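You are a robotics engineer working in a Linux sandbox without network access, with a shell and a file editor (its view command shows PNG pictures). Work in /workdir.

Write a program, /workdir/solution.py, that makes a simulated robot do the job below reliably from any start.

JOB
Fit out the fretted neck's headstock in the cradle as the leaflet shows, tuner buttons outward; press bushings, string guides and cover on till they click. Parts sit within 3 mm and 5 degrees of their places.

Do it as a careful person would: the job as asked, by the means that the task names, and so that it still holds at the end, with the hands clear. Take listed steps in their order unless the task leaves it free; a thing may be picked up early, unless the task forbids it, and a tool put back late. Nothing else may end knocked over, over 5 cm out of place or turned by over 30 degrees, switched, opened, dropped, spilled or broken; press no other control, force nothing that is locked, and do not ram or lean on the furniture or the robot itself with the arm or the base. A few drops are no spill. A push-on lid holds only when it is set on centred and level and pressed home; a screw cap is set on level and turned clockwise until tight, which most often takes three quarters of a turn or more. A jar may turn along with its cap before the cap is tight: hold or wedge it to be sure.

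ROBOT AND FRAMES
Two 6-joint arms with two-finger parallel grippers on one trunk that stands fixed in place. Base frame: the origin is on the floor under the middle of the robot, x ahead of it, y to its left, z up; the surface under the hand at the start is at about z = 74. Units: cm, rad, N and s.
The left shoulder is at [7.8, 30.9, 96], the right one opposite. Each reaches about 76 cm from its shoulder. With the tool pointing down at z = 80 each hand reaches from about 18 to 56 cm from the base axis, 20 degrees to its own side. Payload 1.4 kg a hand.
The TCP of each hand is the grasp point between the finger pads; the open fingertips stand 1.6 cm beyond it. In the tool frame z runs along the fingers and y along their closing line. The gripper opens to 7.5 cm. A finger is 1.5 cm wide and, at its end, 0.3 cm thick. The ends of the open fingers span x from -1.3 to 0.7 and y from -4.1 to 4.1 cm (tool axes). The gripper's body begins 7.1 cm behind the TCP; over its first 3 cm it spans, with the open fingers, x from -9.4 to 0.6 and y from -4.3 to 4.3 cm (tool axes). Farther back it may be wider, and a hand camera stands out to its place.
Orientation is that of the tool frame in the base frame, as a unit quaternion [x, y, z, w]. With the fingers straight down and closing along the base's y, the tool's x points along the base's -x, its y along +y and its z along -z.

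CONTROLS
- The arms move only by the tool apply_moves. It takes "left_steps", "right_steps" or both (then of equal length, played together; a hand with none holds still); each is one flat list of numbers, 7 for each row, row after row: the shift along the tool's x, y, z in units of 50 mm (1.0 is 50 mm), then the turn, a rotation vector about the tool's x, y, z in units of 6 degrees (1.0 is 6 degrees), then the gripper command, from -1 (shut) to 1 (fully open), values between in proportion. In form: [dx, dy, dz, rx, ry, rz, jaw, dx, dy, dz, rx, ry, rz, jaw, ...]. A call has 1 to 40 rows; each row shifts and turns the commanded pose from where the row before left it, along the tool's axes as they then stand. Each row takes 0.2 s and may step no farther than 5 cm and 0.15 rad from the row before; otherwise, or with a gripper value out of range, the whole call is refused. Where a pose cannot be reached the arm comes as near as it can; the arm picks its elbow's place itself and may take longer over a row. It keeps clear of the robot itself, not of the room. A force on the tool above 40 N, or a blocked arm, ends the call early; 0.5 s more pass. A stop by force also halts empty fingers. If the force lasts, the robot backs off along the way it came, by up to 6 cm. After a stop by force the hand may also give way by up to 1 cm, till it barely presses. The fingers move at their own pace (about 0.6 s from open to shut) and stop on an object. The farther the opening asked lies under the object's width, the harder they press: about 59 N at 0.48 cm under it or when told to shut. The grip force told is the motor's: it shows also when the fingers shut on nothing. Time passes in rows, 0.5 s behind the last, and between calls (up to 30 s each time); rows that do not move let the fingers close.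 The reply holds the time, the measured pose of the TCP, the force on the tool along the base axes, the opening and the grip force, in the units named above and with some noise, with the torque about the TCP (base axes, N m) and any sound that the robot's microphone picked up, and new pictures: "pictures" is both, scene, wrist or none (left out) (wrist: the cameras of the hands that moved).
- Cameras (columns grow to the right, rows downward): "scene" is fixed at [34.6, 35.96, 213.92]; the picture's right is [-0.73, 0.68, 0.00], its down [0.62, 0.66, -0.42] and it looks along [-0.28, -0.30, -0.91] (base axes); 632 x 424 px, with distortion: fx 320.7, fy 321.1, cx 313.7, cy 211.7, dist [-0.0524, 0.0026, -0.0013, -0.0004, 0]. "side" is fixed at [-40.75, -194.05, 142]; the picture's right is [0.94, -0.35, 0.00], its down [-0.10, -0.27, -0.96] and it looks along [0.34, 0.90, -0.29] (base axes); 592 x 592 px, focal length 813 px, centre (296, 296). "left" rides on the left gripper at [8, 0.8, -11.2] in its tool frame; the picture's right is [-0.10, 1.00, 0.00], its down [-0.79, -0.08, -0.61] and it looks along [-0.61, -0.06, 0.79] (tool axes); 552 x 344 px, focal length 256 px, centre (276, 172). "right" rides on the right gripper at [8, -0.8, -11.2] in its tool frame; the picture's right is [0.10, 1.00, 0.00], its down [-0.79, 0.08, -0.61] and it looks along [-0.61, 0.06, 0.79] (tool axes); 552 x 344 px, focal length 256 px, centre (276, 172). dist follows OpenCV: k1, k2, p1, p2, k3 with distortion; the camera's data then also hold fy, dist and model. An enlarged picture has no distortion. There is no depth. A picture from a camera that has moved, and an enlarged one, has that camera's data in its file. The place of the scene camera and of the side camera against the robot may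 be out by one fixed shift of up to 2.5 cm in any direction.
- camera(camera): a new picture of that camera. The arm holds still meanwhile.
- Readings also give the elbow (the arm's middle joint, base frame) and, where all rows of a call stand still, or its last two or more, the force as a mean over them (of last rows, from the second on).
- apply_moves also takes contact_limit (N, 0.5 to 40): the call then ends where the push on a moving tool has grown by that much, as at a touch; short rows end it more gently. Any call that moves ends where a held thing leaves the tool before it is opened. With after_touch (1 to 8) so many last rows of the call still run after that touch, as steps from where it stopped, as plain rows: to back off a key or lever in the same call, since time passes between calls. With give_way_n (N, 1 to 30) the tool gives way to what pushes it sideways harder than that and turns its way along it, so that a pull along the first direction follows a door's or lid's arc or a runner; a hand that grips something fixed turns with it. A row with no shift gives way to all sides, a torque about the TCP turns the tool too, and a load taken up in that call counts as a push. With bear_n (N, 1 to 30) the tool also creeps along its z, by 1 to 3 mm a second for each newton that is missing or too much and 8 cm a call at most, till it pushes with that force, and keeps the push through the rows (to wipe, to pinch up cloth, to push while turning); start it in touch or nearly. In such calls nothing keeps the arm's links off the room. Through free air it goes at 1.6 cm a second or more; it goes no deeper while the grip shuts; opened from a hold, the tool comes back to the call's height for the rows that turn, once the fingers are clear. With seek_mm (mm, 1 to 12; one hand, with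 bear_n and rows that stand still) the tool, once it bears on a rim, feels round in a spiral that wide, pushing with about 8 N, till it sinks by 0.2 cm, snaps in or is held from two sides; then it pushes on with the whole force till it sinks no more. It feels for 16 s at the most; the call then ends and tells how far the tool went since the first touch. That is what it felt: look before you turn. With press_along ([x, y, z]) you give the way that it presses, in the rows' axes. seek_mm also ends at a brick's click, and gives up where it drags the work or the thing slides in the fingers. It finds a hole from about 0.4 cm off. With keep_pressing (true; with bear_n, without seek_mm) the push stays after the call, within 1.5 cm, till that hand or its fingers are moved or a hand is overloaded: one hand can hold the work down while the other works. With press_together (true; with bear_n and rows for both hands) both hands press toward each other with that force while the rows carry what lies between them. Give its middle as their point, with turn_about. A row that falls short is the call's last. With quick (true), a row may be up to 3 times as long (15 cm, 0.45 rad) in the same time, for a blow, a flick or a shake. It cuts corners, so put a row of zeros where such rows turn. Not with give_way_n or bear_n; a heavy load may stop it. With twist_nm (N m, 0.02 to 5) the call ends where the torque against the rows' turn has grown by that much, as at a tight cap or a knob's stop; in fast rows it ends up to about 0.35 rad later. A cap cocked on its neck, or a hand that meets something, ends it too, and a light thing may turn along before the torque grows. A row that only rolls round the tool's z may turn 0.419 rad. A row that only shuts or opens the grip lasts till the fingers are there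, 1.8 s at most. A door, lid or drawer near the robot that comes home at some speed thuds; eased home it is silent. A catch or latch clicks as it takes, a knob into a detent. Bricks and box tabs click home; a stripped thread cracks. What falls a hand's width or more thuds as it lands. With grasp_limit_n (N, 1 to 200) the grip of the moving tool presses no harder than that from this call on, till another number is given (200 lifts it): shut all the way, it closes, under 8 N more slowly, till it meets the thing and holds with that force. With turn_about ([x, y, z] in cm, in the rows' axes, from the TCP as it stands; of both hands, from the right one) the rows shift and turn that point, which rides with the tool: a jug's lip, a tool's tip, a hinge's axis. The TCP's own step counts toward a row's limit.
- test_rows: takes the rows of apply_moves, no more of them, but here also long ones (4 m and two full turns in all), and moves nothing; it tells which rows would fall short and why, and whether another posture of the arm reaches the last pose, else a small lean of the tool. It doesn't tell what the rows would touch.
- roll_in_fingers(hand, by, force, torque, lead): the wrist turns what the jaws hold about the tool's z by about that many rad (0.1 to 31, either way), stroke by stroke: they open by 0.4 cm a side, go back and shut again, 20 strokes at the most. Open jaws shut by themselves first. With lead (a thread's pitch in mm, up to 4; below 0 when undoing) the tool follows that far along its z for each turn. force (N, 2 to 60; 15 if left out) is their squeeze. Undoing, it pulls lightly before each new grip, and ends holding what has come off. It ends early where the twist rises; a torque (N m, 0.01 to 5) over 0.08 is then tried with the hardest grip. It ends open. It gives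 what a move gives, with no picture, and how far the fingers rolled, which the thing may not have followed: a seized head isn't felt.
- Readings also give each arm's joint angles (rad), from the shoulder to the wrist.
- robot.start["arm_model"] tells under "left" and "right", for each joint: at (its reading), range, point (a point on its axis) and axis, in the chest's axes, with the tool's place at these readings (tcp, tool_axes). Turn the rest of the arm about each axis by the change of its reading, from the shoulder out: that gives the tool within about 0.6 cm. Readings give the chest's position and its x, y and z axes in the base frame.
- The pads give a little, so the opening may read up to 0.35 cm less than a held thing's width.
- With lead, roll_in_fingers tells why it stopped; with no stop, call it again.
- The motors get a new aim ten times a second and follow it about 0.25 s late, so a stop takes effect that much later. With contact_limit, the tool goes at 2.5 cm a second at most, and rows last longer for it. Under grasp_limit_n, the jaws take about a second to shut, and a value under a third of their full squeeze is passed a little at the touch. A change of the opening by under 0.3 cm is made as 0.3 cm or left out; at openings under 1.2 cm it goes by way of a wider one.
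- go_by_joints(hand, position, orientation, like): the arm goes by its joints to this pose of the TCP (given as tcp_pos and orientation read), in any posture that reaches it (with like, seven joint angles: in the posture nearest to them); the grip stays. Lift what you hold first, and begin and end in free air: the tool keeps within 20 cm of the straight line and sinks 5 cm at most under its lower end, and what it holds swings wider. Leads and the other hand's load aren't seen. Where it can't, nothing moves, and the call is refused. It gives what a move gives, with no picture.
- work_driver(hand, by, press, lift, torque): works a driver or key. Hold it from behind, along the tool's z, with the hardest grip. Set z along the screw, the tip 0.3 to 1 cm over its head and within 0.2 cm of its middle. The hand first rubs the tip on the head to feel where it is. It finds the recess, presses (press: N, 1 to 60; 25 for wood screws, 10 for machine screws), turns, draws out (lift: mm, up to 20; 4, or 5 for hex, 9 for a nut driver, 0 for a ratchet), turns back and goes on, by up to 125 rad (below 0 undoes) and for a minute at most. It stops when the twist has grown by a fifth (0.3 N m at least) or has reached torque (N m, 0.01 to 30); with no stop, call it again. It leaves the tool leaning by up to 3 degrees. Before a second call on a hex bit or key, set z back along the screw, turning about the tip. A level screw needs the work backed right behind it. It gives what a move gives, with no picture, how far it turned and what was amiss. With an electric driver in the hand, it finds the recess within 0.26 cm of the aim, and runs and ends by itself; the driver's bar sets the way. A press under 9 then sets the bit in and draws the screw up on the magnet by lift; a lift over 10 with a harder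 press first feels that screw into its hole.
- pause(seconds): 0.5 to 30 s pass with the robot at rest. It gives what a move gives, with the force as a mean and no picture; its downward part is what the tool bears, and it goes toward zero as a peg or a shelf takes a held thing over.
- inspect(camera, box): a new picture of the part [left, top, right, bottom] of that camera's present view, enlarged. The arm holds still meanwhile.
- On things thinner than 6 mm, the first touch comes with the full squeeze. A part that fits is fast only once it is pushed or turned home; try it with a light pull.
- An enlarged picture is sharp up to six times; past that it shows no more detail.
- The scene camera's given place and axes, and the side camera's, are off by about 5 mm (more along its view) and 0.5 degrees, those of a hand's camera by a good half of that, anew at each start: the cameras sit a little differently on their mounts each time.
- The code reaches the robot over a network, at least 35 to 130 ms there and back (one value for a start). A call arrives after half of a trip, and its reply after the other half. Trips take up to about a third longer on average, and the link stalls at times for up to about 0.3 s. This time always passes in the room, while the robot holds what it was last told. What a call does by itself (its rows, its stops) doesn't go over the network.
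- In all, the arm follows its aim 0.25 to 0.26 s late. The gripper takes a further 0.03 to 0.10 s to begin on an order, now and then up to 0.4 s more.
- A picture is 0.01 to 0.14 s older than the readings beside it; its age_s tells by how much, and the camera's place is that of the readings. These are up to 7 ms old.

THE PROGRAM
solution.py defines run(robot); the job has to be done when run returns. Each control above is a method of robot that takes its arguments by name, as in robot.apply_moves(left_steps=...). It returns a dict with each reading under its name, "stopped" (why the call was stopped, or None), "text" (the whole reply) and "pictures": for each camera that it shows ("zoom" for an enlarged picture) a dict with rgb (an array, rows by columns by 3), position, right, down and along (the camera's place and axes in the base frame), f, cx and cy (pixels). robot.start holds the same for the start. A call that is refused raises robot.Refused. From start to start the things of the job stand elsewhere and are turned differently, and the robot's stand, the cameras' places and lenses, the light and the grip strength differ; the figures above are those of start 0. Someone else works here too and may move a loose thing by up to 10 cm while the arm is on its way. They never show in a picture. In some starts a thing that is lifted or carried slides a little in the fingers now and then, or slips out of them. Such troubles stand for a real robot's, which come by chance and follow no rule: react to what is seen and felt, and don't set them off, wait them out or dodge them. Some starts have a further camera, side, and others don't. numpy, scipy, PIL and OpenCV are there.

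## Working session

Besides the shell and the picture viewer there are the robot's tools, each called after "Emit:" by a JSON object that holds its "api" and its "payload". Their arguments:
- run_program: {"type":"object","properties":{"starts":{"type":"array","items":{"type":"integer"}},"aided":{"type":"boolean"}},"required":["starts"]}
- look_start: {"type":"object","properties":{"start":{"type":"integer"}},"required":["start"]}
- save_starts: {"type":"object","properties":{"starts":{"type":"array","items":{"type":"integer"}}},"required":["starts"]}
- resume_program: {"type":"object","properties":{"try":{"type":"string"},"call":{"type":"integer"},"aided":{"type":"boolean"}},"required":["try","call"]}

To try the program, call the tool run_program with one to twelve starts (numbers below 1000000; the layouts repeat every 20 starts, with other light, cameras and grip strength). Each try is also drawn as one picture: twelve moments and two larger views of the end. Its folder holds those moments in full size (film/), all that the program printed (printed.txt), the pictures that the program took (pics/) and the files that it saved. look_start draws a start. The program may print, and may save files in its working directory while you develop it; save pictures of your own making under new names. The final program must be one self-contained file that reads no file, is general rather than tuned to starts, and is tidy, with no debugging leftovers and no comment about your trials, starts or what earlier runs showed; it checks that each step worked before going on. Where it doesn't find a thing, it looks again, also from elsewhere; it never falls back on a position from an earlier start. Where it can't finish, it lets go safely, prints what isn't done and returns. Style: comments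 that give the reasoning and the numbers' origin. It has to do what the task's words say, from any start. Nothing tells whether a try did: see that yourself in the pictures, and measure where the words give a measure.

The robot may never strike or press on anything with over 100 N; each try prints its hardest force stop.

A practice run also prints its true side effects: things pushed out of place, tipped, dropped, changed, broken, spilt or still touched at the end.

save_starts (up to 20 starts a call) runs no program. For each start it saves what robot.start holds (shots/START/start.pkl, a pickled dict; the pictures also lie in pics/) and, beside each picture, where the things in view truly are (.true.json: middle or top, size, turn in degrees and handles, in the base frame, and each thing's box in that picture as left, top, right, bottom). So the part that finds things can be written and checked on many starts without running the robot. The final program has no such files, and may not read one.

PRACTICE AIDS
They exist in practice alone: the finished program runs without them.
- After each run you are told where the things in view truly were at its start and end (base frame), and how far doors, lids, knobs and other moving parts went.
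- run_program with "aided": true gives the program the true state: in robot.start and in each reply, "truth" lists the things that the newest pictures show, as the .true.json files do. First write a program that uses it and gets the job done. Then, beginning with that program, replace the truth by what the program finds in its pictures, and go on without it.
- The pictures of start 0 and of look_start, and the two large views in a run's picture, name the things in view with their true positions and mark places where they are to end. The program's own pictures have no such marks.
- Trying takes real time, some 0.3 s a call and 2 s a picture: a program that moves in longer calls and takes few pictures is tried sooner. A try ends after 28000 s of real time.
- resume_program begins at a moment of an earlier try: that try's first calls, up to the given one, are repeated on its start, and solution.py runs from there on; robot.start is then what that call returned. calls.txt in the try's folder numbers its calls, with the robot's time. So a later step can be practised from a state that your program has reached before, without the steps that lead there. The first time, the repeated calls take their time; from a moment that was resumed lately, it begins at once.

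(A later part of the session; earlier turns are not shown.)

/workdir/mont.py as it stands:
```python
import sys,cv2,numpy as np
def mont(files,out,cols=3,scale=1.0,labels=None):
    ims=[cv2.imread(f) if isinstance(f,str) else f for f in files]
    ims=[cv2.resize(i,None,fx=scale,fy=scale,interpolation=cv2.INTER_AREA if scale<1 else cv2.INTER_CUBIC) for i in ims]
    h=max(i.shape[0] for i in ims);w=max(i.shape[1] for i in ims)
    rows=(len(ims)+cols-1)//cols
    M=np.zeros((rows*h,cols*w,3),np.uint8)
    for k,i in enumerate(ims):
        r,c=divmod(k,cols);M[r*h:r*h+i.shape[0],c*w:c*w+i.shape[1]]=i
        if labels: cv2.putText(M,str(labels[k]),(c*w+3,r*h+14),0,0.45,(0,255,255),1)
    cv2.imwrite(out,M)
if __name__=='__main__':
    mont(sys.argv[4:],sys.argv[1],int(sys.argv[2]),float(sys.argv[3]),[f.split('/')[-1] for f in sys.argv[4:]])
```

Emit:
{"api": "run_program", "payload": {"starts": [212,213,214,215,216,217,218,219], "aided": false}}

```text
start 212: the program ran to its end; ended at 1967 s after 1607 calls; force stops 0; side effects: none; picture: runs/032_start212/film.png
truly, at the start (base frame, cm): fretted neck middle [35.8, -41.0, 75.3], turned -91.0 degrees; machine head middle [40.9, 0.9, 75.9], turned 55.0 degrees; machine head middle [34.2, -2.8, 75.9], turned 97.0 degrees; machine head middle [36.3, 13.7, 75.9], turned 177.0 degrees; machine head middle [32.4, 21.5, 75.9], turned -97.0 degrees; machine head middle [41.4, 17.3, 75.9], turned -119.0 degrees; machine head middle [36.5, 7.9, 75.9], turned -100.0 degrees; slotted bone nut middle [36.9, 28.2, 74.6], turned 139.0 degrees; tuner bushing middle [42.1, 27.5, 74.6], turned -139.0 degrees; tuner bushing middle [49.2, 25.3, 74.6], turned -69.0 degrees; tuner bushing middle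 [54.4, 25.1, 74.6], turned 164.0 degrees; tuner bushing middle [52.3, 9.1, 74.6], turned 64.0 degrees; tuner bushing middle [58.1, 26.0, 74.6], turned 6.0 degrees; tuner bushing middle [41.4, 12.4, 74.6], turned 37.0 degrees; string guide middle [40.0, -4.6, 74.6], turned 43.0 degrees; string guide middle [39.6, 24.0, 74.6], turned -166.0 degrees
truly, at the end (base frame, cm): fretted neck middle [52.9, -27.5, 78.4], turned -90.0 degrees; machine head middle [49.3, -3.2, 77.9], turned 90.0 degrees; machine head middle [49.3, -7.0, 77.9], turned 89.0 degrees; machine head middle [49.3, 0.5, 77.9], turned 90.0 degrees; machine head middle [56.5, 0.6, 77.9], turned -90.0 degrees; machine head middle [56.5, -3.2, 77.9], turned -90.0 degrees; machine head middle [56.5, -7.1, 77.9], turned -90.0 degrees; slotted bone nut middle [52.9, -12.6, 79.6], turned -90.0 degrees; tuner bushing middle [55.3, -3.3, 78.3], turned -171.0 degrees; tuner bushing middle [55.3, 0.5, 78.3], turned -86.0 degrees; tuner bushing middle [50.5, -3.2, 78.3], turned 147.0 degrees; tuner bushing middle [55.3, -7.1, 78.3], turned 110.0 degrees; tuner bushing middle [50.5, 0.6, 78.3], turned -25.0 degrees; tuner bushing middle [50.5, -7.0, 78.3], turned 22.0 degrees; string guide middle [51.7, -5.2, 78.6], turned 118.0 degrees; string guide middle [54.1, -5.2, 78.6], turned -165.0 degrees
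Setback: the fingers did not get round the bushing
Setback: the string guide is not where it was
Setback: the cover is not where it was
All parts are fitted.

start 213: the program ran to its end; ended at 1843 s after 1540 calls; force stops 0; side effects: none; picture: runs/032_start213/film.png
truly, at the start (base frame, cm): fretted neck middle [44.3, -30.0, 75.3], turned -88.0 degrees; machine head middle [62.9, 34.7, 75.9], turned -166.0 degrees; machine head middle [34.7, 24.7, 75.9], turned -76.0 degrees; machine head middle [34.6, 35.2, 75.9], turned -71.0 degrees; machine head middle [46.9, 31.6, 75.9], turned 173.0 degrees; machine head middle [46.1, 24.8, 75.9], turned 132.0 degrees; machine head middle [40.4, 20.1, 75.9], turned -3.0 degrees; slotted bone nut middle [55.5, 35.6, 74.6], turned 16.0 degrees; tuner bushing middle [44.9, 16.6, 74.6], turned -75.0 degrees; tuner bushing middle [36.1, 14.9, 74.6], turned 50.0 degrees; tuner bushing middle [41.9, 33.8, 74.6], turned -105.0 degrees; tuner bushing middle [35.4, 8.3, 74.6], turned 20.0 degrees; tuner bushing middle [41.2, 15.1, 74.6], turned 92.0 degrees; tuner bushing middle [41.9, 8.5, 74.6], turned -51.0 degrees; string guide middle [47.9, 38.4, 74.6], turned -77.0 degrees; string guide middle [40.4, 26.9, 74.6], turned 99.0 degrees
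truly, at the end (base frame, cm): fretted neck middle [57.8, -17.5, 78.4], turned -90.0 degrees; machine head middle [61.5, 3.0, 77.9], turned -90.0 degrees; machine head middle [61.5, 10.5, 77.9], turned -90.0 degrees; machine head middle [61.5, 6.8, 77.9], turned -90.0 degrees; machine head middle [54.3, 6.8, 77.9], turned 90.0 degrees; machine head middle [54.3, 10.6, 77.9], turned 90.0 degrees; machine head middle [54.3, 3.0, 77.9], turned 90.0 degrees; slotted bone nut middle [57.8, -2.6, 79.6], turned -90.0 degrees; tuner bushing middle [55.5, 10.5, 78.3], turned -81.0 degrees; tuner bushing middle [60.3, 2.9, 78.3], turned 37.0 degrees; tuner bushing middle [60.3, 10.5, 78.3], turned -127.0 degrees; tuner bushing middle [55.5, 6.7, 78.3], turned 19.0 degrees; tuner bushing middle [60.3, 6.7, 78.3], turned 96.0 degrees; tuner bushing middle [55.5, 2.9, 78.3], turned -53.0 degrees; string guide middle [59.1, 4.8, 78.6], turned 136.0 degrees; string guide middle [56.7, 4.8, 78.6], turned 135.0 degrees
All parts are fitted.

start 214: the program ran to its end; ended at 1744 s after 1472 calls; force stops 0; side effects: none; picture: runs/032_start214/film.png
truly, at the start (base frame, cm): fretted neck middle [38.7, -21.7, 75.3], turned -89.0 degrees; machine head middle [30.7, 38.0, 75.9], turned 118.0 degrees; machine head middle [37.4, 40.7, 75.9], turned -17.0 degrees; machine head middle [38.8, 16.8, 75.9], turned 11.0 degrees; machine head middle [37.5, 33.9, 75.9], turned -63.0 degrees; machine head middle [42.4, 26.6, 75.9], turned 89.0 degrees; machine head middle [34.2, 26.7, 75.9], turned 4.0 degrees; slotted bone nut middle [40.8, 21.8, 74.6], turned 114.0 degrees; tuner bushing middle [33.6, 16.5, 74.6], turned -152.0 degrees; tuner bushing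 middle [58.6, 42.0, 74.6], turned -95.0 degrees; tuner bushing middle [42.5, 33.6, 74.6], turned 128.0 degrees; tuner bushing middle [42.0, 41.1, 74.6], turned 28.0 degrees; tuner bushing middle [47.8, 24.6, 74.6], turned -40.0 degrees; tuner bushing middle [33.1, 42.4, 74.6], turned 27.0 degrees; string guide middle [46.5, 40.0, 74.6], turned 96.0 degrees; string guide middle [30.2, 31.0, 74.6], turned -64.0 degrees
truly, at the end (base frame, cm): fretted neck middle [52.9, -12.6, 78.4], turned -90.0 degrees; machine head middle [49.3, 15.6, 77.9], turned 90.0 degrees; machine head middle [56.5, 11.8, 77.9], turned -90.0 degrees; machine head middle [49.3, 11.7, 77.9], turned 90.0 degrees; machine head middle [56.5, 15.5, 77.9], turned -90.0 degrees; machine head middle [49.3, 8.0, 77.9], turned 90.0 degrees; machine head middle [56.5, 7.9, 77.9], turned -90.0 degrees; slotted bone nut middle [52.8, 2.4, 79.6], turned 89.0 degrees; tuner bushing middle [50.5, 7.9, 78.3], turned -168.0 degrees; tuner bushing middle [55.3, 11.7, 78.3], turned -124.0 degrees; tuner bushing middle [55.3, 15.5, 78.3], turned 111.0 degrees; tuner bushing middle [50.5, 11.7, 78.3], turned -32.0 degrees; tuner bushing middle [55.3, 7.9, 78.3], turned 20.0 degrees; tuner bushing middle [50.5, 15.5, 78.3], turned -19.0 degrees; string guide middle [54.1, 9.8, 78.6], turned 167.0 degrees; string guide middle [51.7, 9.8, 78.6], turned -163.0 degrees
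Setback: the machine head is not where it was
All parts are fitted.

start 215: the program ran to its end; ended at 1893 s after 1513 calls; force stops 0; side effects: none; picture: runs/032_start215/film.png
truly, at the start (base frame, cm): fretted neck middle [32.0, -24.5, 75.3], turned -90.0 degrees; machine head middle [26.3, 26.5, 75.9], turned 20.0 degrees; machine head middle [41.9, 38.2, 75.9], turned 100.0 degrees; machine head middle [30.0, 13.4, 75.9], turned -8.0 degrees; machine head middle [36.7, 28.6, 75.9], turned 77.0 degrees; machine head middle [25.7, 33.3, 75.9], turned 77.0 degrees; machine head middle [35.2, 11.3, 75.9], turned -89.0 degrees; slotted bone nut middle [35.6, 18.2, 74.6], turned 60.0 degrees; tuner bushing middle [42.5, 25.5, 76.0], turned 147.0 degrees; tuner bushing middle [25.9, 12.4, 74.6], turned -180.0 degrees; tuner bushing middle [38.4, 4.2, 74.6], turned -116.0 degrees; tuner bushing middle [38.3, -5.0, 74.6], turned 35.0 degrees; tuner bushing middle [43.4, 21.4, 76.0], turned 2.0 degrees; tuner bushing middle [55.2, 35.4, 74.6], turned 70.0 degrees; string guide middle [25.3, -2.2, 74.6], turned -92.0 degrees; string guide middle [30.9, 35.3, 74.6], turned -26.0 degrees
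truly, at the end (base frame, cm): fretted neck middle [47.9, -17.5, 78.4], turned -90.0 degrees; machine head middle [51.5, 3.0, 77.9], turned -89.0 degrees; machine head middle [44.3, 10.6, 77.9], turned 90.0 degrees; machine head middle [44.3, 3.0, 77.9], turned 89.0 degrees; machine head middle [44.3, 6.8, 77.9], turned 90.0 degrees; machine head middle [51.5, 6.8, 77.9], turned -89.0 degrees; machine head middle [51.5, 10.6, 77.9], turned -90.0 degrees; slotted bone nut middle [47.8, -2.5, 79.6], turned 91.0 degrees; tuner bushing middle [45.5, 10.6, 78.3], turned 101.0 degrees; tuner bushing middle [50.3, 3.0, 78.3], turned -78.0 degrees; tuner bushing middle [45.5, 3.0, 78.3], turned -99.0 degrees; tuner bushing middle [50.3, 6.8, 78.3], turned 64.0 degrees; tuner bushing middle [45.5, 6.8, 78.3], turned -21.0 degrees; tuner bushing middle [50.3, 10.6, 78.3], turned 36.0 degrees; string guide middle [46.7, 4.9, 78.6], turned -90.0 degrees; string guide middle [49.1, 4.9, 78.6], turned -121.0 degrees
All parts are fitted.

start 216: the program ran to its end; ended at 1612 s after 1339 calls; force stops 0; side effects: none; picture: runs/032_start216/film.png
truly, at the start (base frame, cm): fretted neck middle [43.3, -26.2, 75.3], turned -94.0 degrees; machine head middle [47.6, 29.1, 75.9], turned -45.0 degrees; machine head middle [50.4, 38.5, 75.9], turned -95.0 degrees; machine head middle [41.3, 16.1, 75.9], turned -73.0 degrees; machine head middle [61.6, 37.5, 75.9], turned -44.0 degrees; machine head middle [41.1, 29.9, 75.9], turned -7.0 degrees; machine head middle [46.6, 22.1, 75.9], turned 121.0 degrees; slotted bone nut middle [38.0, 10.4, 74.6], turned -145.0 degrees; tuner bushing middle [51.9, 22.8, 76.0], turned 145.0 degrees; tuner bushing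 middle [61.7, 29.2, 76.0], turned 105.0 degrees; tuner bushing middle [33.8, 35.6, 74.6], turned 148.0 degrees; tuner bushing middle [36.7, 20.5, 74.6], turned -66.0 degrees; tuner bushing middle [41.7, 24.0, 74.6], turned -73.0 degrees; tuner bushing middle [40.8, 36.4, 74.6], turned 73.0 degrees; string guide middle [48.8, 34.8, 74.6], turned -153.0 degrees; string guide middle [59.7, 18.5, 74.6], turned 5.0 degrees
truly, at the end (base frame, cm): fretted neck middle [57.9, -17.6, 78.4], turned -90.0 degrees; machine head middle [61.5, 2.9, 77.9], turned -90.0 degrees; machine head middle [54.3, 2.9, 77.9], turned 90.0 degrees; machine head middle [61.5, 10.5, 77.9], turned -90.0 degrees; machine head middle [61.5, 6.7, 77.9], turned -90.0 degrees; machine head middle [54.3, 6.7, 77.9], turned 90.0 degrees; machine head middle [54.3, 10.5, 77.9], turned 90.0 degrees; slotted bone nut middle [58.0, -2.6, 79.6], turned 91.0 degrees; tuner bushing middle [55.5, 6.7, 78.3], turned 114.0 degrees; tuner bushing middle [60.3, 2.9, 78.3], turned 76.0 degrees; tuner bushing middle [60.3, 6.7, 78.3], turned 104.0 degrees; tuner bushing middle [55.5, 2.9, 78.3], turned -76.0 degrees; tuner bushing middle [55.5, 10.5, 78.3], turned -86.0 degrees; tuner bushing middle [60.3, 10.5, 78.3], turned 28.0 degrees; string guide middle [56.7, 4.8, 78.6], turned 106.0 degrees; string guide middle [59.1, 4.8, 78.6], turned 165.0 degrees
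All parts are fitted.

start 217: the program ran to its end; ended at 1988 s after 1551 calls; force stops 0; side effects: none; picture: runs/032_start217/film.png
truly, at the start (base frame, cm): fretted neck middle [39.1, -41.1, 75.2], turned -93.0 degrees; machine head middle [36.7, 4.4, 75.9], turned 168.0 degrees; machine head middle [30.5, -15.7, 75.9], turned 9.0 degrees; machine head middle [41.8, 20.8, 75.9], turned 67.0 degrees; machine head middle [42.4, -4.5, 75.9], turned 13.0 degrees; machine head middle [42.5, 5.5, 75.9], turned -6.0 degrees; machine head middle [35.3, -4.8, 75.9], turned 71.0 degrees; slotted bone nut middle [52.4, 20.7, 74.6], turned -146.0 degrees; tuner bushing middle [52.4, 15.9, 76.0], turned -136.0 degrees; tuner bushing middle [31.6, 8.6, 74.6], turned 73.0 degrees; tuner bushing middle [41.4, 14.6, 74.6], turned -174.0 degrees; tuner bushing middle [30.1, -9.4, 74.6], turned 4.0 degrees; tuner bushing middle [40.8, 10.7, 74.6], turned 4.0 degrees; tuner bushing middle [59.2, 6.4, 76.0], turned 85.0 degrees; string guide middle [59.6, 21.6, 74.6], turned 161.0 degrees; string guide middle [32.1, 17.7, 74.6], turned 162.0 degrees
truly, at the end (base frame, cm): fretted neck middle [52.8, -32.5, 78.4], turned -90.0 degrees; machine head middle [49.3, -12.0, 77.9], turned 91.0 degrees; machine head middle [49.3, -4.4, 77.9], turned 90.0 degrees; machine head middle [56.5, -4.4, 77.9], turned -90.0 degrees; machine head middle [56.5, -8.2, 77.9], turned -90.0 degrees; machine head middle [56.5, -12.0, 77.9], turned -90.0 degrees; machine head middle [49.3, -8.2, 77.9], turned 89.0 degrees; slotted bone nut middle [52.8, -17.5, 79.6], turned 91.0 degrees; tuner bushing middle [50.5, -4.4, 78.3], turned -100.0 degrees; tuner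 bushing middle [50.5, -12.0, 78.3], turned 54.0 degrees; tuner bushing middle [55.3, -8.2, 78.3], turned 156.0 degrees; tuner bushing middle [50.5, -8.2, 78.3], turned -65.0 degrees; tuner bushing middle [55.3, -12.0, 78.3], turned -27.0 degrees; tuner bushing middle [55.3, -4.4, 78.3], turned 82.0 degrees; string guide middle [51.7, -10.1, 78.6], turned -164.0 degrees; string guide middle [54.1, -10.1, 78.6], turned -107.0 degrees
All parts are fitted.

start 218: the program ran to its end; ended at 1828 s after 1501 calls; force stops 0; side effects: none; picture: runs/032_start218/film.png
truly, at the start (base frame, cm): fretted neck middle [40.0, -31.3, 75.3], turned -89.0 degrees; machine head middle [33.3, 14.2, 75.9], turned -126.0 degrees; machine head middle [33.1, 30.5, 75.9], turned -35.0 degrees; machine head middle [35.9, 5.0, 75.9], turned -162.0 degrees; machine head middle [56.9, 30.6, 75.9], turned -18.0 degrees; machine head middle [32.2, -13.2, 75.9], turned -178.0 degrees; machine head middle [41.9, 12.6, 75.9], turned 125.0 degrees; slotted bone nut middle [38.7, 26.5, 74.6], turned 180.0 degrees; tuner bushing middle [31.1, 24.2, 74.6], turned 121.0 degrees; tuner bushing middle [33.0, 0.1, 74.6], turned -74.0 degrees; tuner bushing middle [55.8, 15.0, 74.7], turned -160.0 degrees; tuner bushing middle [28.7, 20.5, 74.6], turned 150.0 degrees; tuner bushing middle [46.5, 30.9, 74.6], turned -2.0 degrees; tuner bushing middle [42.9, 5.2, 74.6], turned 59.0 degrees; string guide middle [41.2, 17.8, 74.6], turned 2.0 degrees; string guide middle [36.9, 20.8, 74.6], turned 96.0 degrees
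truly, at the end (base frame, cm): fretted neck middle [52.8, -22.6, 78.4], turned -90.0 degrees; machine head middle [56.5, 5.5, 77.9], turned -90.0 degrees; machine head middle [56.5, 1.7, 77.9], turned -90.0 degrees; machine head middle [49.3, -2.0, 77.9], turned 90.0 degrees; machine head middle [56.5, -2.0, 77.9], turned -89.0 degrees; machine head middle [49.3, 1.8, 77.9], turned 90.0 degrees; machine head middle [49.3, 5.6, 77.9], turned 90.0 degrees; slotted bone nut middle [52.7, -7.5, 79.6], turned -90.0 degrees; tuner bushing middle [50.5, 1.7, 78.3], turned 129.0 degrees; tuner bushing middle [50.5, -2.1, 78.3], turned -71.0 degrees; tuner bushing middle [55.3, -2.1, 78.3], turned 7.0 degrees; tuner bushing middle [55.3, 1.7, 78.3], turned 162.0 degrees; tuner bushing middle [55.3, 5.5, 78.3], turned -30.0 degrees; tuner bushing middle [50.5, 5.5, 78.3], turned 61.0 degrees; string guide middle [51.7, -0.2, 78.6], turned -164.0 degrees; string guide middle [54.1, -0.2, 78.6], turned 135.0 degrees
Setback: no clear way for the right arm
All parts are fitted.

start 219: the program ran to its end; ended at 1942 s after 1575 calls; force stops 0; side effects: none; picture: runs/032_start219/film.png
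truly, at the start (base frame, cm): fretted neck middle [43.6, -36.4, 75.3], turned -91.0 degrees; machine head middle [38.2, 17.5, 75.9], turned -157.0 degrees; machine head middle [64.5, 33.2, 75.9], turned -113.0 degrees; machine head middle [41.3, 28.6, 75.9], turned 111.0 degrees; machine head middle [50.9, 31.3, 75.9], turned 94.0 degrees; machine head middle [35.3, 2.1, 75.9], turned 49.0 degrees; machine head middle [57.5, 29.9, 75.9], turned -9.0 degrees; slotted bone nut middle [64.7, 22.8, 76.0], turned 0.0 degrees; tuner bushing middle [46.5, 9.8, 74.6], turned 47.0 degrees; tuner bushing middle [35.7, 29.5, 74.6], turned 156.0 degrees; tuner bushing middle [47.0, 20.6, 74.6], turned 132.0 degrees; tuner bushing middle [39.6, 23.3, 74.6], turned -37.0 degrees; string guide middle [34.0, -3.4, 74.6], turned -100.0 degrees; string guide middle [41.0, 8.2, 74.6], turned -174.0 degrees; truss rod cover middle [63.7, 28.5, 74.6], turned -31.0 degrees; neck cradle middle [57.8, -23.0, 76.2], turned -90.0 degrees
truly, at the end (base frame, cm): fretted neck middle [57.9, -22.6, 78.4], turned -90.0 degrees; machine head middle [61.5, 1.8, 77.9], turned -90.0 degrees; machine head middle [61.5, -2.0, 77.9], turned -90.0 degrees; machine head middle [54.3, 1.8, 77.9], turned 90.0 degrees; machine head middle [54.3, -2.0, 77.9], turned 90.0 degrees; machine head middle [54.3, 5.6, 77.9], turned 90.0 degrees; machine head middle [61.5, 5.6, 77.9], turned -90.0 degrees; slotted bone nut middle [57.8, -7.6, 79.6], turned -89.0 degrees; tuner bushing middle [60.3, -2.1, 78.3], turned 92.0 degrees; tuner bushing middle [55.5, -2.1, 78.3], turned 31.0 degrees; tuner bushing middle [55.5, 5.5, 78.3], turned 129.0 degrees; tuner bushing middle [60.3, 5.5, 78.3], turned 114.0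 degrees; tuner bushing middle [60.3, 1.7, 78.3], turned -57.0 degrees; tuner bushing middle [55.5, 1.7, 78.3], turned 127.0 degrees; string guide middle [56.7, -0.2, 78.6], turned 134.0 degrees; string guide middle [59.1, -0.2, 78.6], turned 104.0 degrees
Setback: the string guide is not where it was
All parts are fitted.
```

```bash
cd /workdir && cat dev/ends.sh && dev/ends.sh 032 1 && ls -la /tmp/m.jpg && ls runs/032_start212 runs/032_start212/film
```

```text
#!/bin/bash
# ends.sh RUN k : montage of the k-th last picture of every start of a run
cd /workdir; F=""
for d in runs/$1_start*; do f=$(ls $d/pics/*.png | sort -V | tail -$2 | head -1); cp $f /tmp/$(basename $d).png; F="$F /tmp/$(basename $d).png"; done
python3 mont.py /tmp/m.jpg 4 0.85 $F
-rw-r--r-- 1 agent agent 393554 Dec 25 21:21 /tmp/m.jpg
runs/032_start212:
calls.txt
film
film.png
pics
printed.txt
solution.py

runs/032_start212/film:
00_0s.png
01_50s.png
02_102s.png
03_187s.png
04_295s.png
05_456s.png
06_661s.png
07_820s.png
08_1009s.png
09_1315s.png
10_1622s.png
11_1967s.png
```

View /tmp/m.jpg

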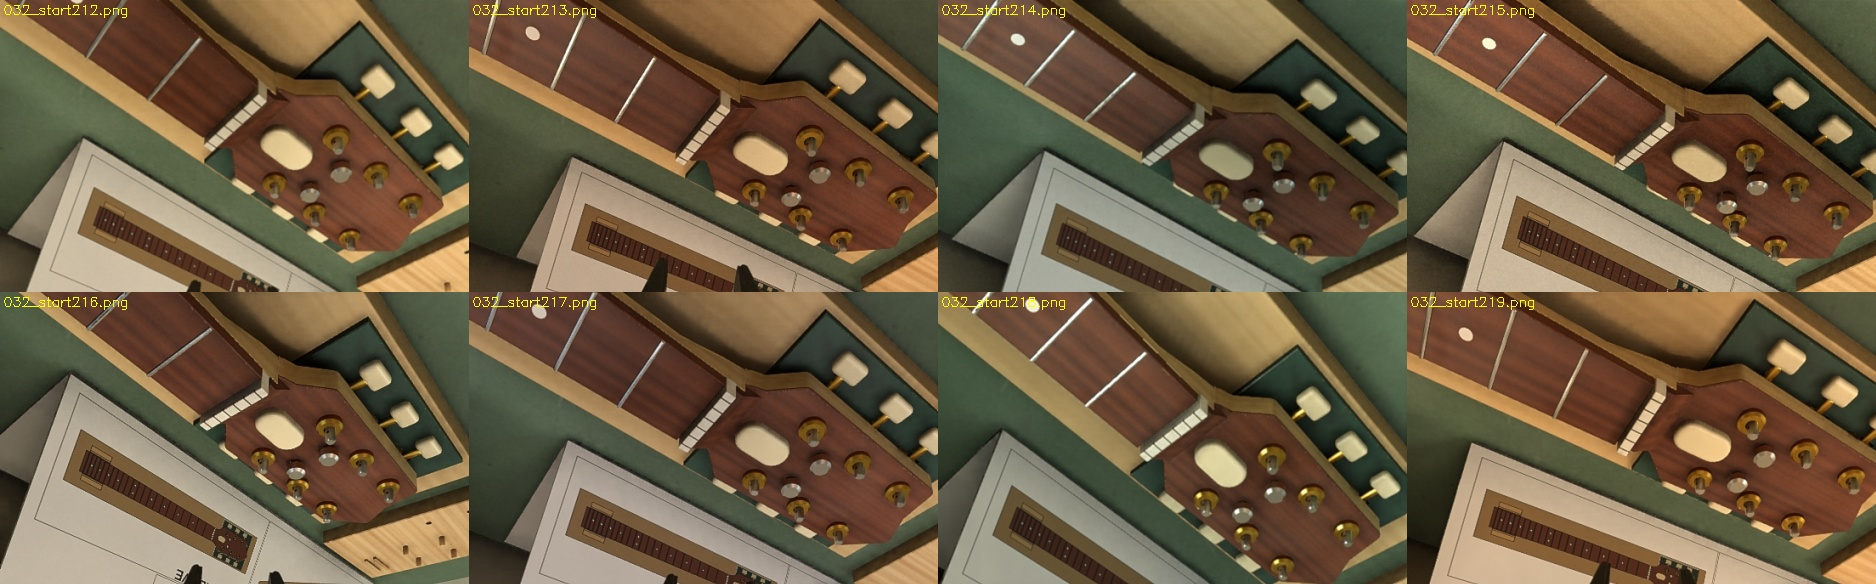

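```bash
cd /workdir && head -c 1200 runs/032_start212/calls.txt; echo; for d in runs/031_start* runs/032_start*; do echo "$(basename $d) snap=$(grep -ci 'snap\|click' $d/calls.txt) thud=$(grep -ci 'thud' $d/calls.txt) | $(grep -c Setback $d/printed.txt) setbacks | slip=$(grep -ci 'slip' $d/printed.txt) | $(tail -1 $d/printed.txt)"; done; cat runs/03[12]_start*/printed.txt | sort | uniq -c | sort -rn
```

```text
1 0.1 s test_rows
2 2.6 s apply_moves
3 3.8 s apply_moves
4 3.9 s inspect
5 5.5 s apply_moves
6 5.5 s inspect
7 5.6 s test_rows
8 9.4 s apply_moves
9 10.6 s apply_moves
10 10.6 s inspect
11 12.2 s apply_moves
12 12.3 s inspect
13 12.4 s test_rows
14 16.1 s apply_moves
15 16.2 s camera
16 17.0 s test_rows
17 20.8 s apply_moves
18 20.9 s camera
19 21.4 s test_rows
20 27.2 s apply_moves
21 27.3 s test_rows
22 31.3 s apply_moves
23 31.3 s inspect
24 31.5 s test_rows
25 35.2 s apply_moves
26 35.3 s inspect
27 35.4 s test_rows
28 39.8 s apply_moves
29 39.9 s inspect
30 40.0 s test_rows
31 44.1 s apply_moves
32 44.2 s inspect
33 44.3 s test_rows
34 49.5 s apply_moves
35 49.6 s inspect
36 49.7 s test_rows
37 57.0 s apply_moves
38 57.1 s test_rows
39 63.1 s apply_moves
40 63.1 s inspect
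41 63.3 s test_rows
42 66.7 s apply_moves
43 66.7 s inspect
44 66.8 s test_rows
45 70.4 s apply_moves
46 70.4 s inspect
47 70.6 s test_rows
48 74.6 s apply_moves
49 74.6 s inspect
50 74.7 s test_rows
51 79.1 s apply_moves
52 79.2 s inspect
53 79.3 s test_rows
54 83.1 s apply_moves
55 83.1 s inspect
56 83.6 s test_rows
57 86.2 s apply_moves
58 86.2 s inspect
59 86.3 s inspect
60 87.1 s inspect
61 87.9 s inspe
031_start200 snap=0 thud=0 | 1 setbacks | slip=0 | All parts are fitted.
031_start201 snap=0 thud=0 | 2 setbacks | slip=0 | All parts are fitted.
031_start202 snap=0 thud=0 | 1 setbacks | slip=0 | All parts are fitted.
031_start203 snap=0 thud=0 | 9 setbacks | slip=0 | All parts are fitted.
031_start204 snap=0 thud=0 | 1 setbacks | slip=0 | All parts are fitted.
031_start205 snap=0 thud=0 | 2 setbacks | slip=0 | All parts are fitted.
031_start206 snap=0 thud=0 | 2 setbacks | slip=0 | All parts are fitted.
031_start207 snap=0 thud=0 | 1 setbacks | slip=0 | All parts are fitted.
031_start208 snap=0 thud=0 | 1 setbacks | slip=0 | All parts are fitted.
031_start209 snap=0 thud=0 | 1 setbacks | slip=0 | All parts are fitted.
031_start210 snap=0 thud=0 | 2 setbacks | slip=0 | All parts are fitted.
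031_start211 snap=0 thud=0 | 2 setbacks | slip=0 | All parts are fitted.
032_start212 snap=0 thud=0 | 3 setbacks | slip=0 | All parts are fitted.
032_start213 snap=0 thud=0 | 0 setbacks | slip=0 | All parts are fitted.
032_start214 snap=0 thud=0 | 1 setbacks | slip=0 | All parts are fitted.
032_start215 snap=0 thud=0 | 0 setbacks | slip=0 | All parts are fitted.
032_start216 snap=0 thud=0 | 0 setbacks | slip=0 | All parts are fitted.
032_start217 snap=0 thud=0 | 0 setbacks | slip=0 | All parts are fitted.
032_start218 snap=0 thud=0 | 1 setbacks | slip=0 | All parts are fitted.
032_start219 snap=0 thud=0 | 1 setbacks | slip=0 | All parts are fitted.
     20 All parts are fitted.
      7 Setback: no clear way for the left arm
      6 Setback: the machine head is not where it was
      5 Setback: the string guide is not where it was
      5 Setback: the cover is not where it was
      2 Setback: the right arm: stopped in row 11 (right hand): the held thing left the tool; the commanded pose is now the measured one
      1 Setback: the nut is not where it was
      1 Setback: the left arm fell short
      1 Setback: the fingers did not get round the bushing
      1 Setback: the cover is not in the fingers as it was
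      1 Setback: the bushing is not where it was
      1 Setback: no clear way for the right arm
```

View /workdir/runs/032_start219/film.png

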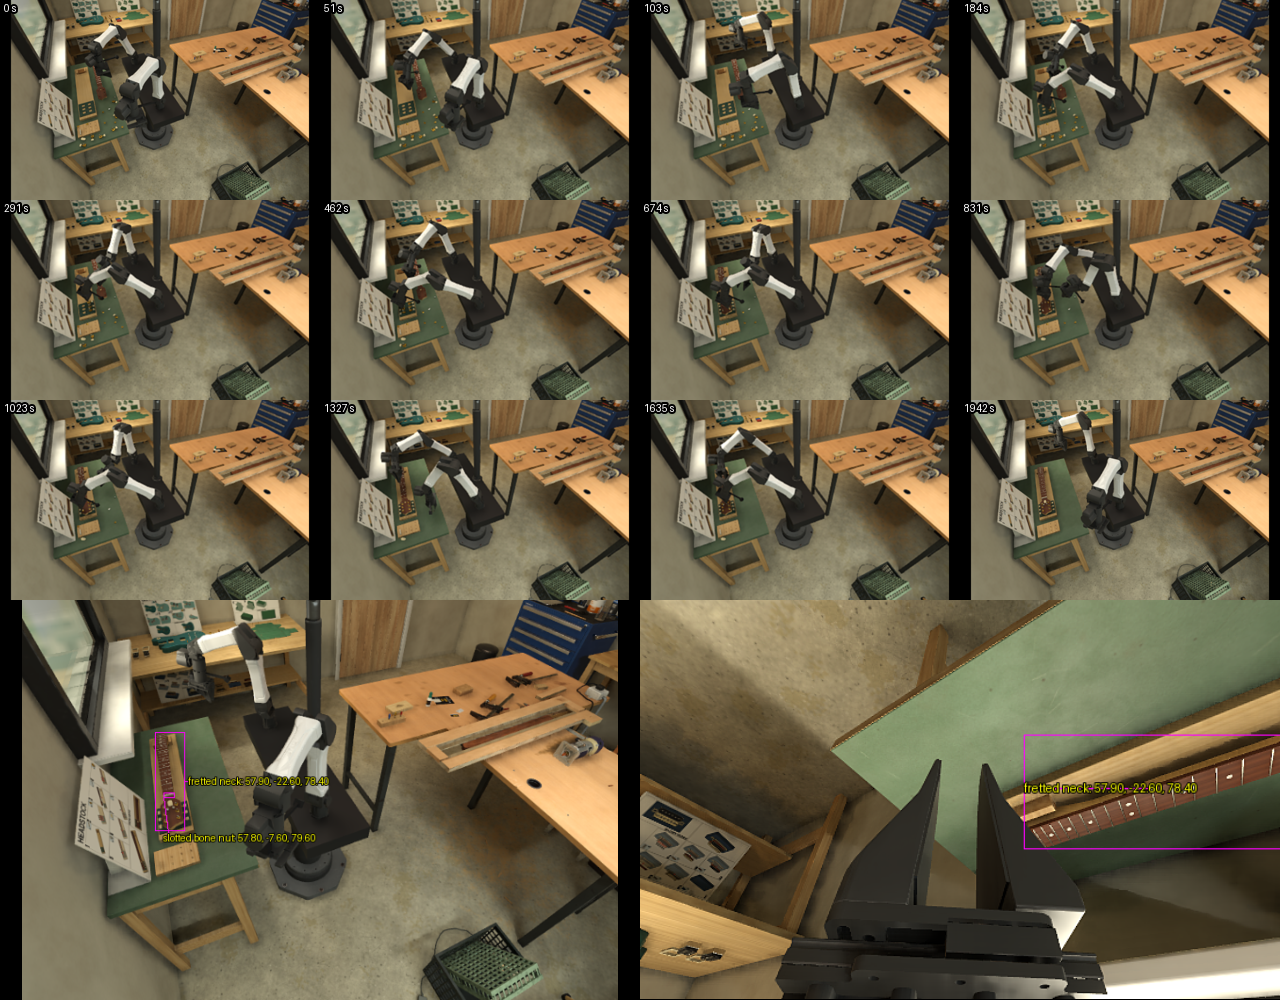

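```bash
cd /workdir && grep -n -i "snap\|click" solution.py; echo; grep -n "open(\|pickle\|truth\|np.load\|imread\|imwrite\|print(" solution.py; echo; sed -n 1,45p solution.py
```

```text
768:        self.opening, self.held, self.clicks, self.lost = self.OPEN, None, 0, False
894:            self.clicks += len(re.findall('heard:.*(?:snap|click)', reply['text']))
1875:        for T, sideways, tilt, handicap in tries[:1] if seat.clicked else tries:
1934:    def __init__(self, kind, base, T, travel, entry, marks=((0, 0),), within=0.035, clicks=False):
1936:        self.marks, self.within, self.clicks = level(marks, 0), within, clicks
1937:        self.part, self.clicked, self.presses, self.done = None, False, 0, False
2414:        clicks, spent = arm.clicks, []
2441:        seat.part, seat.clicked, seat.presses = part, arm.clicks > clicks, 0
2445:        """Bears down on a part that stands in its seat, harder and harder, till it clicks.  Returns the arm."""
2450:        corner, clicks = tip_corner(R), arm.clicks
2471:                if arm.clicks == clicks and norm(miss()[:2]) < brim:
2475:        seat.clicked = arm.clicks > clicks
2505:        self.seats += [Seat(BUSHING, neck, at(x, y, HEAD_TOP - SLEEVE_TOP), posts - HEAD_TOP + SLEEVE_TOP, 1.0, clicks=True)
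2507:        self.seats += [Seat(GUIDE, neck, at(GUIDE_X, y, HEAD_TOP - PIN_TOP), PIN_TOP, 0.45, clicks=True) for y in span(0, GUIDE_Y)]
2509:                               [(x, 0) for x in span(0, TAB_HALF_X)], clicks=True))
2557:            if seat.part and seat.clicks:
2559:                if not seat.clicked:
2592:        # A click proves a push fit.  If none was heard, a part that five hard pushes leave flush counts as home.
2593:        seat.done = seat.clicked or seen and seat.holds(part) and (not seat.clicks or seat.presses >= 5)
2594:        waits = seen and seat.clicks and seat.presses < 6 and sideways < 0.25 and height < seat.travel - 0.1 and tilt < 15 * DEG
2604:        """Looks afresh, from two sides, at the seats of one kind that no click has proved."""
2606:        seats = [seat for seat in self.seats if seat.kind is kind and not seat.clicked and (seat.part or kind is not NECK)]

2523:            print('Setback:', setback)
2675:            print('Not done: the cradle and the neck were not found.')
2677:            print('Not done:', ', '.join(f'{count} x {name}' for name, count in left.items()))
2679:            print('All parts are fitted.')

"""Fit out a guitar headstock: machine heads, neck, bushings, string guides, cover and nut.

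The fits leave about half a millimetre, while the arms' readings are out by a centimetre.  So the
program keeps a model of the bench, fits it to the edges in the hand cameras' pictures, and learns
the arms' errors along with the places of the things in one Kalman filter.  One hand works; the
other watches from the side, which gives the depth that a single camera lacks.

Units are cm, rad and N.  Poses are 4 x 4 matrices; a twist is (shift, rotation vector).
"""
import collections
import contextlib
import functools
import itertools
import re

import cv2
import numpy as np
from scipy.spatial import ConvexHull, cKDTree
from scipy.spatial.transform import Rotation

DEG = np.pi / 180
X, Y, UP = np.eye(3)
norm = np.linalg.norm


class Setback(Exception):
    """A step did not work; it can be tried again after a fresh look, at the given place if there is one."""

    def __init__(self, reason, place=None):
        super().__init__(reason)
        self.place = place


class Halt(Exception):
    """An arm has met something, or has lost its load."""


# ------------------------------------------------------------------------------------ poses

def rot(vector):
    return cv2.Rodrigues(np.asarray(vector, float))[0]


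def unrot(R):
    return cv2.Rodrigues(R)[0].ravel()
```

```bash
cd /workdir && cat src/9b_job.py | head -420
```

```text
# ---------------------------------------------------------------------------------- the job

class Job:
    """The leaflet's steps, in its order."""

    MOVES, PATIENCE = 200, 24                         # in all, and with no gain; a smooth job takes some 40

    def __init__(self, robot):
        self.scene = Scene(robot)
        self.survey, self.planner = Survey(self.scene), Planner(self.scene)
        self.hands = Hands(self.scene, self.survey, self.planner)
        self.seats, self.worker = [], self.scene.arms[0]
        self.doubts = []                              # places where something was amiss

    def prepare(self):
        scene, survey = self.scene, self.survey
        survey.find_fixtures()
        survey.calibrate()
        survey.search(lambda: False)
        cradle, neck, scene.berth = scene.cradle, scene.neck, scene.neck.pose
        pocket, posts = PLATE_TOP - BOARD_TOP, BOARD_TOP + POST_TOP - NECK_SEAT
        corners = oblong(span(0, TUNER_HALF), span(0, TUNER_HALF), 0)[:, :2]
        # A machine head's button points along its y, so that the far row is turned by half a turn.
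        self.seats = [Seat(TUNER, cradle, at(x, y, BOARD_TOP, np.pi * (y < 0)), pocket, pocket, corners, 0.05) for x, y in POSTS]
        self.seats.append(Seat(NECK, cradle, at(0, 0, NECK_SEAT), posts, posts - 0.05, POSTS + [(SADDLE_FRONT, 0)], 0.07))
        self.seats += [Seat(BUSHING, neck, at(x, y, HEAD_TOP - SLEEVE_TOP), posts - HEAD_TOP + SLEEVE_TOP, 1.0, clicks=True)
                       for x, y in POSTS]
        self.seats += [Seat(GUIDE, neck, at(GUIDE_X, y, HEAD_TOP - PIN_TOP), PIN_TOP, 0.45, clicks=True) for y in span(0, GUIDE_Y)]
        self.seats.append(Seat(COVER, neck, at(RECESS_X, 0, HEAD_TOP - TAB_TOP), TAB_TOP, 0.3,
                               [(x, 0) for x in span(0, TAB_HALF_X)], clicks=True))
        slot = FRETBOARD_TOP - SLOT_FLOOR
        # The fingertips reach the fretboard before the nut is down; it sinks the rest by itself.
        self.seats.append(Seat(NUT, neck, at(SLOT_X, 0, SLOT_FLOOR), slot, slot - 0.2, [(0, y) for y in span(0, NUT_HALF_Y)]))

    def loose(self, kind):
        return [thing for thing in self.scene.things if thing.kind is kind and thing.holder is None]

    def attempt(self, action, *arguments):
        """Runs an action and returns whether it went well."""
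        self.scene.errand = None
        try:
            action(*arguments)
        except (Setback, Halt, self.scene.robot.Refused) as setback:
            print('Setback:', setback)
            self.planner.shun()
            self.doubts.append(getattr(setback, 'place', None))
            return False
        return True

    def work(self):
        """Goes on with the first step that is not done, and looks each step over before the next."""
        step, idle = None, 0
        for _ in range(self.MOVES):
            left = [seat for seat in self.seats if not seat.done]
            kind = left[0].kind if left else None
            if any(arm.held for arm in self.scene.arms):
                well = False
            elif not self.seats:
                well = self.attempt(self.prepare)
            elif step and step is not kind:
                kind, step = step, None
                well = self.attempt(self.review, kind)
            elif left:
                step = kind
                well = self.attempt(self.advance, kind, [seat for seat in left if seat.kind is kind])
            else:
                return
            if not well:
                self.recover(kind)
            idle = 0 if sum(not seat.done for seat in self.seats) < len(left) else idle + 1
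            if idle > self.PATIENCE:
                return

    def advance(self, kind, seats):
        """One move: presses a part that waits for it, or brings a part to its seat or a step nearer."""
        hands, planner = self.hands, self.planner
        for seat in seats:
            if seat.part and seat.clicks:
                self.worker = hands.press(seat, self.worker)
                if not seat.clicked:
                    planner.shun()
            if seat.part:
                return self.check(seat)
        if not any(self.survey.search(lambda: self.loose(kind), afresh) for afresh in (False, True)):
            raise Setback(f'no {kind.name} is to be seen')
        way = planner.plan(self.loose(kind), seats)
        arm = self.worker = way.arm
        hands.pick(way)
        seat, goal = way.goal
        if seat is None:
            if not hands.put_down(arm, goal) or way.falls:
                self.scene.lose(way.part)
                self.survey.scan(way.part.place, 8)
            return
        goals, poses = planner.seat_goals(seats)
        seat, goal = goals[planner.placing(arm, poses)]
        hands.insert(arm, seat, goal)
        self.check(seat)

    def check(self, seat):
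        """Looks at a part that has just been left in its seat: from where the cameras are, and in doubt from new sides."""
        if not self.judge(seat, [self.hands.view_seat(arm, self.worker, seat, seat.part) for arm in self.scene.arms], final=False):
            self.review(seat.kind)
        if not seat.part:
            raise Setback(f'the {seat.kind.name} is not in its seat', seat.pose[:3, 3])

    def judge(self, seat, views, final=True):
        """Whether a seat is done or holds a part that waits to be pressed.  If not, and that is final, it counts as empty."""
        scene = self.scene
        part = seat.part = seat.part or scene.add(seat.kind, seat.pose, np.zeros((6, 6)))
        seen = self.survey.sound(seat, part, views) > seat.kind.proof
        sideways, height, tilt, _ = seat.miss(part)
        # A click proves a push fit.  If none was heard, a part that five hard pushes leave flush counts as home.
        seat.done = seat.clicked or seen and seat.holds(part) and (not seat.clicks or seat.presses >= 5)
        waits = seen and seat.clicks and seat.presses < 6 and sideways < 0.25 and height < seat.travel - 0.1 and tilt < 15 * DEG
        if final and not (seat.done or waits):
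            seat.part = None
            if seen:
                part.put(part.pose, doubt(part.pose, np.zeros(3), 0.3, 0.1, *[4 * DEG / max(part.shape.radius, 2)] * 2))
            else:
                scene.lose(part)
        return seat.done or waits

    def review(self, kind):
        """Looks afresh, from two sides, at the seats of one kind that no click has proved."""
        scene = self.scene
        seats = [seat for seat in self.seats if seat.kind is kind and not seat.clicked and (seat.part or kind is not NECK)]
        if not seats:
            return
        eyes, middle = [], apply(seats[0].base.pose, np.mean([seat.T[:3, 3] for seat in seats], 0) + UP)
        heel = apply(scene.neck.pose, [SADDLE_FRONT - 2, 0, 1.5]), 50, 0
        # A picture counts only while its arm stays put, so each arm takes one, when both are in place.
        for arm, (point, slope, heading) in zip(scene.arms, [(middle, 40, -50), heel if kind is NECK else (middle, 40, 50)]):
            with contextlib.suppress(Setback):
                eyes.append((scene.face(point, [arm], 28, slope * DEG, heading * DEG, make_way=not eyes), point))
        if not eyes:
            raise Setback(f'no place to look at the {kind.name} from')
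        views = [scene.picture(arm, point, 7.5) for arm, point in eyes]
        for view in views:
            scene.anchor(view, seats[0].base)
        for seat in seats:
            # A loose part that lies over a seat would pass for one that is in it.
            if seat.part or all(norm((part.pose - seat.pose)[:2, 3]) > 1 for part in self.loose(kind)):
                self.judge(seat, views)

    def free_hand(self, arm):
        """Lifts a hand off the work and sets down what it holds."""
        scene, part = self.scene, arm.held
        arm.relax()
        if part and arm.width < 0.1:
            self.doubts.append(part.place)
            arm.held = None
            scene.lose(part)
        if arm.tool[2, 3] < BENCH_Z + 9:
            if scene.apart(arm, raised(arm.tool, 3)) < 1.5:
                scene.park(scene.other(arm))
            with contextlib.suppress(Setback):
                arm.move(raised(arm.tool, 3), pace=0.5, free=False)
        if arm.held:
            try:
                stops = self.planner.stopovers(part).reshape(-1, 4, 4)
                if self.hands.put_down(arm, stops[self.planner.placing(arm, stops)]):
                    return
            except Setback:
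                if part is scene.neck:
                    raise
                self.hands.abandon(arm)
            self.doubts.append(part.place)
            scene.lose(part)

    def recover(self, kind):
        """Frees the hands and brings what is known up to date: the large things, the seats, the places in doubt."""
        scene = self.scene
        for arm in scene.arms:
            self.attempt(self.free_hand, arm)
        if not self.seats or any(arm.held for arm in scene.arms):
            return
        for thing in self.loose(NECK) + self.loose(BLOCK):
            self.attempt(self.survey.follow_up, thing)
        for step in {kind, TUNER if kind is NECK and scene.neck.pose[2, 3] < BENCH_Z + 1 else kind}:
            self.attempt(self.review, step)
        places, self.doubts = [place for place in self.doubts if place is not None], []
        for place in places:
            self.attempt(self.survey.scan, np.r_[place[:2], BENCH_Z + 1], 12)

    def leave(self):
        """Lets go of everything, swings both arms away, and says what is not done."""
        for arm in self.scene.arms:
            self.attempt(self.free_hand, arm)
            if arm.held:
                self.attempt(self.hands.abandon, arm)
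        for arm in self.scene.arms:
            self.attempt(self.scene.park, arm)
        left = collections.Counter(seat.kind.name for seat in self.seats if not seat.done)
        if not self.seats:
            print('Not done: the cradle and the neck were not found.')
        elif left:
            print('Not done:', ', '.join(f'{count} x {name}' for name, count in left.items()))
        else:
            print('All parts are fitted.')


def run(robot):
    job = Job(robot)
    job.work()
    job.leave()
```

```bash
cd /workdir && sed -n 1,200p src/2_shapes.py | grep -n -i "cover\|recess\|TAB_\|POSTS\|HEAD_TOP\|SLEEVE\|FLANGE\|GUIDE_\|PIN_TOP\|SLOT_X" ; d=runs/032_start219; ls $d/pics | sort -V | tail -6; f=$(ls $d/pics/*.json | sort -V | tail -1); cat $f
```

```text
115:# of the neck have their origin under the middle pair of posts, with x toward the headstock's tip.
118:POSTS = [(i * PITCH, j * ROW) for j in (-1, 1) for i in (-1, 0, 1)]
136:    creases = [loop(oblong(span(x, POCKET_HALF), span(y, POCKET_HALF), z)) for x, y in POSTS for z in plate_z]
166:HEAD_TOP, HOLE_RADIUS = 1.36, 0.5
167:GUIDE_X, GUIDE_Y, GUIDE_HOLE = -1.9, 1.2, 0.23
168:RECESS_X, RECESS_HALF_X, RECESS_HALF_Y = -5.3, 1.16, 0.49
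170:SLOT_X, SLOT_HALF, SLOT_FLOOR = -9.3, 0.34, 1.87
177:    across, (back, front) = span(0, NECK_HALF), span(SLOT_X, SLOT_HALF)
179:    solids = [np.vstack([level(HEAD_OUTLINE, 0), level(HEAD_OUTLINE, HEAD_TOP)]),
180:              np.vstack([box((front, RAMP_FOOT), across, (0, HEAD_TOP)), oblong((front, RAMP_KNEE), across, RAMP_TOP)]),
184:    creases = [loop(ring(HOLE_RADIUS, HEAD_TOP, x, y)) for x, y in POSTS]
185:    creases += [loop(ring(GUIDE_HOLE, HEAD_TOP, GUIDE_X, y, 16)) for y in span(0, GUIDE_Y)]
186:    creases += [loop(oblong(span(RECESS_X, RECESS_HALF_X), span(0, RECESS_HALF_Y), HEAD_TOP)),
187:                line(level(HEAD_OUTLINE, HEAD_TOP)), loop(level(board, FRETBOARD_TOP)),
190:                for x, z in ((back, SLOT_FLOOR), (front, SLOT_FLOOR), (RAMP_FOOT, HEAD_TOP))]
1632_zoom.json
1632_zoom.png
1637_zoom.json
1637_zoom.png
1638_zoom.json
1638_zoom.png
{"position": [41.07, -15.29, 101.48], "right": [-0.5125, 0.8578, -0.0403], "down": [0.3176, 0.233, 0.9192], "along": [0.7978, 0.4583, -0.3918], "f": 590.6, "cx": 276.6, "cy": 397.4, "age_s": 0.048}
```

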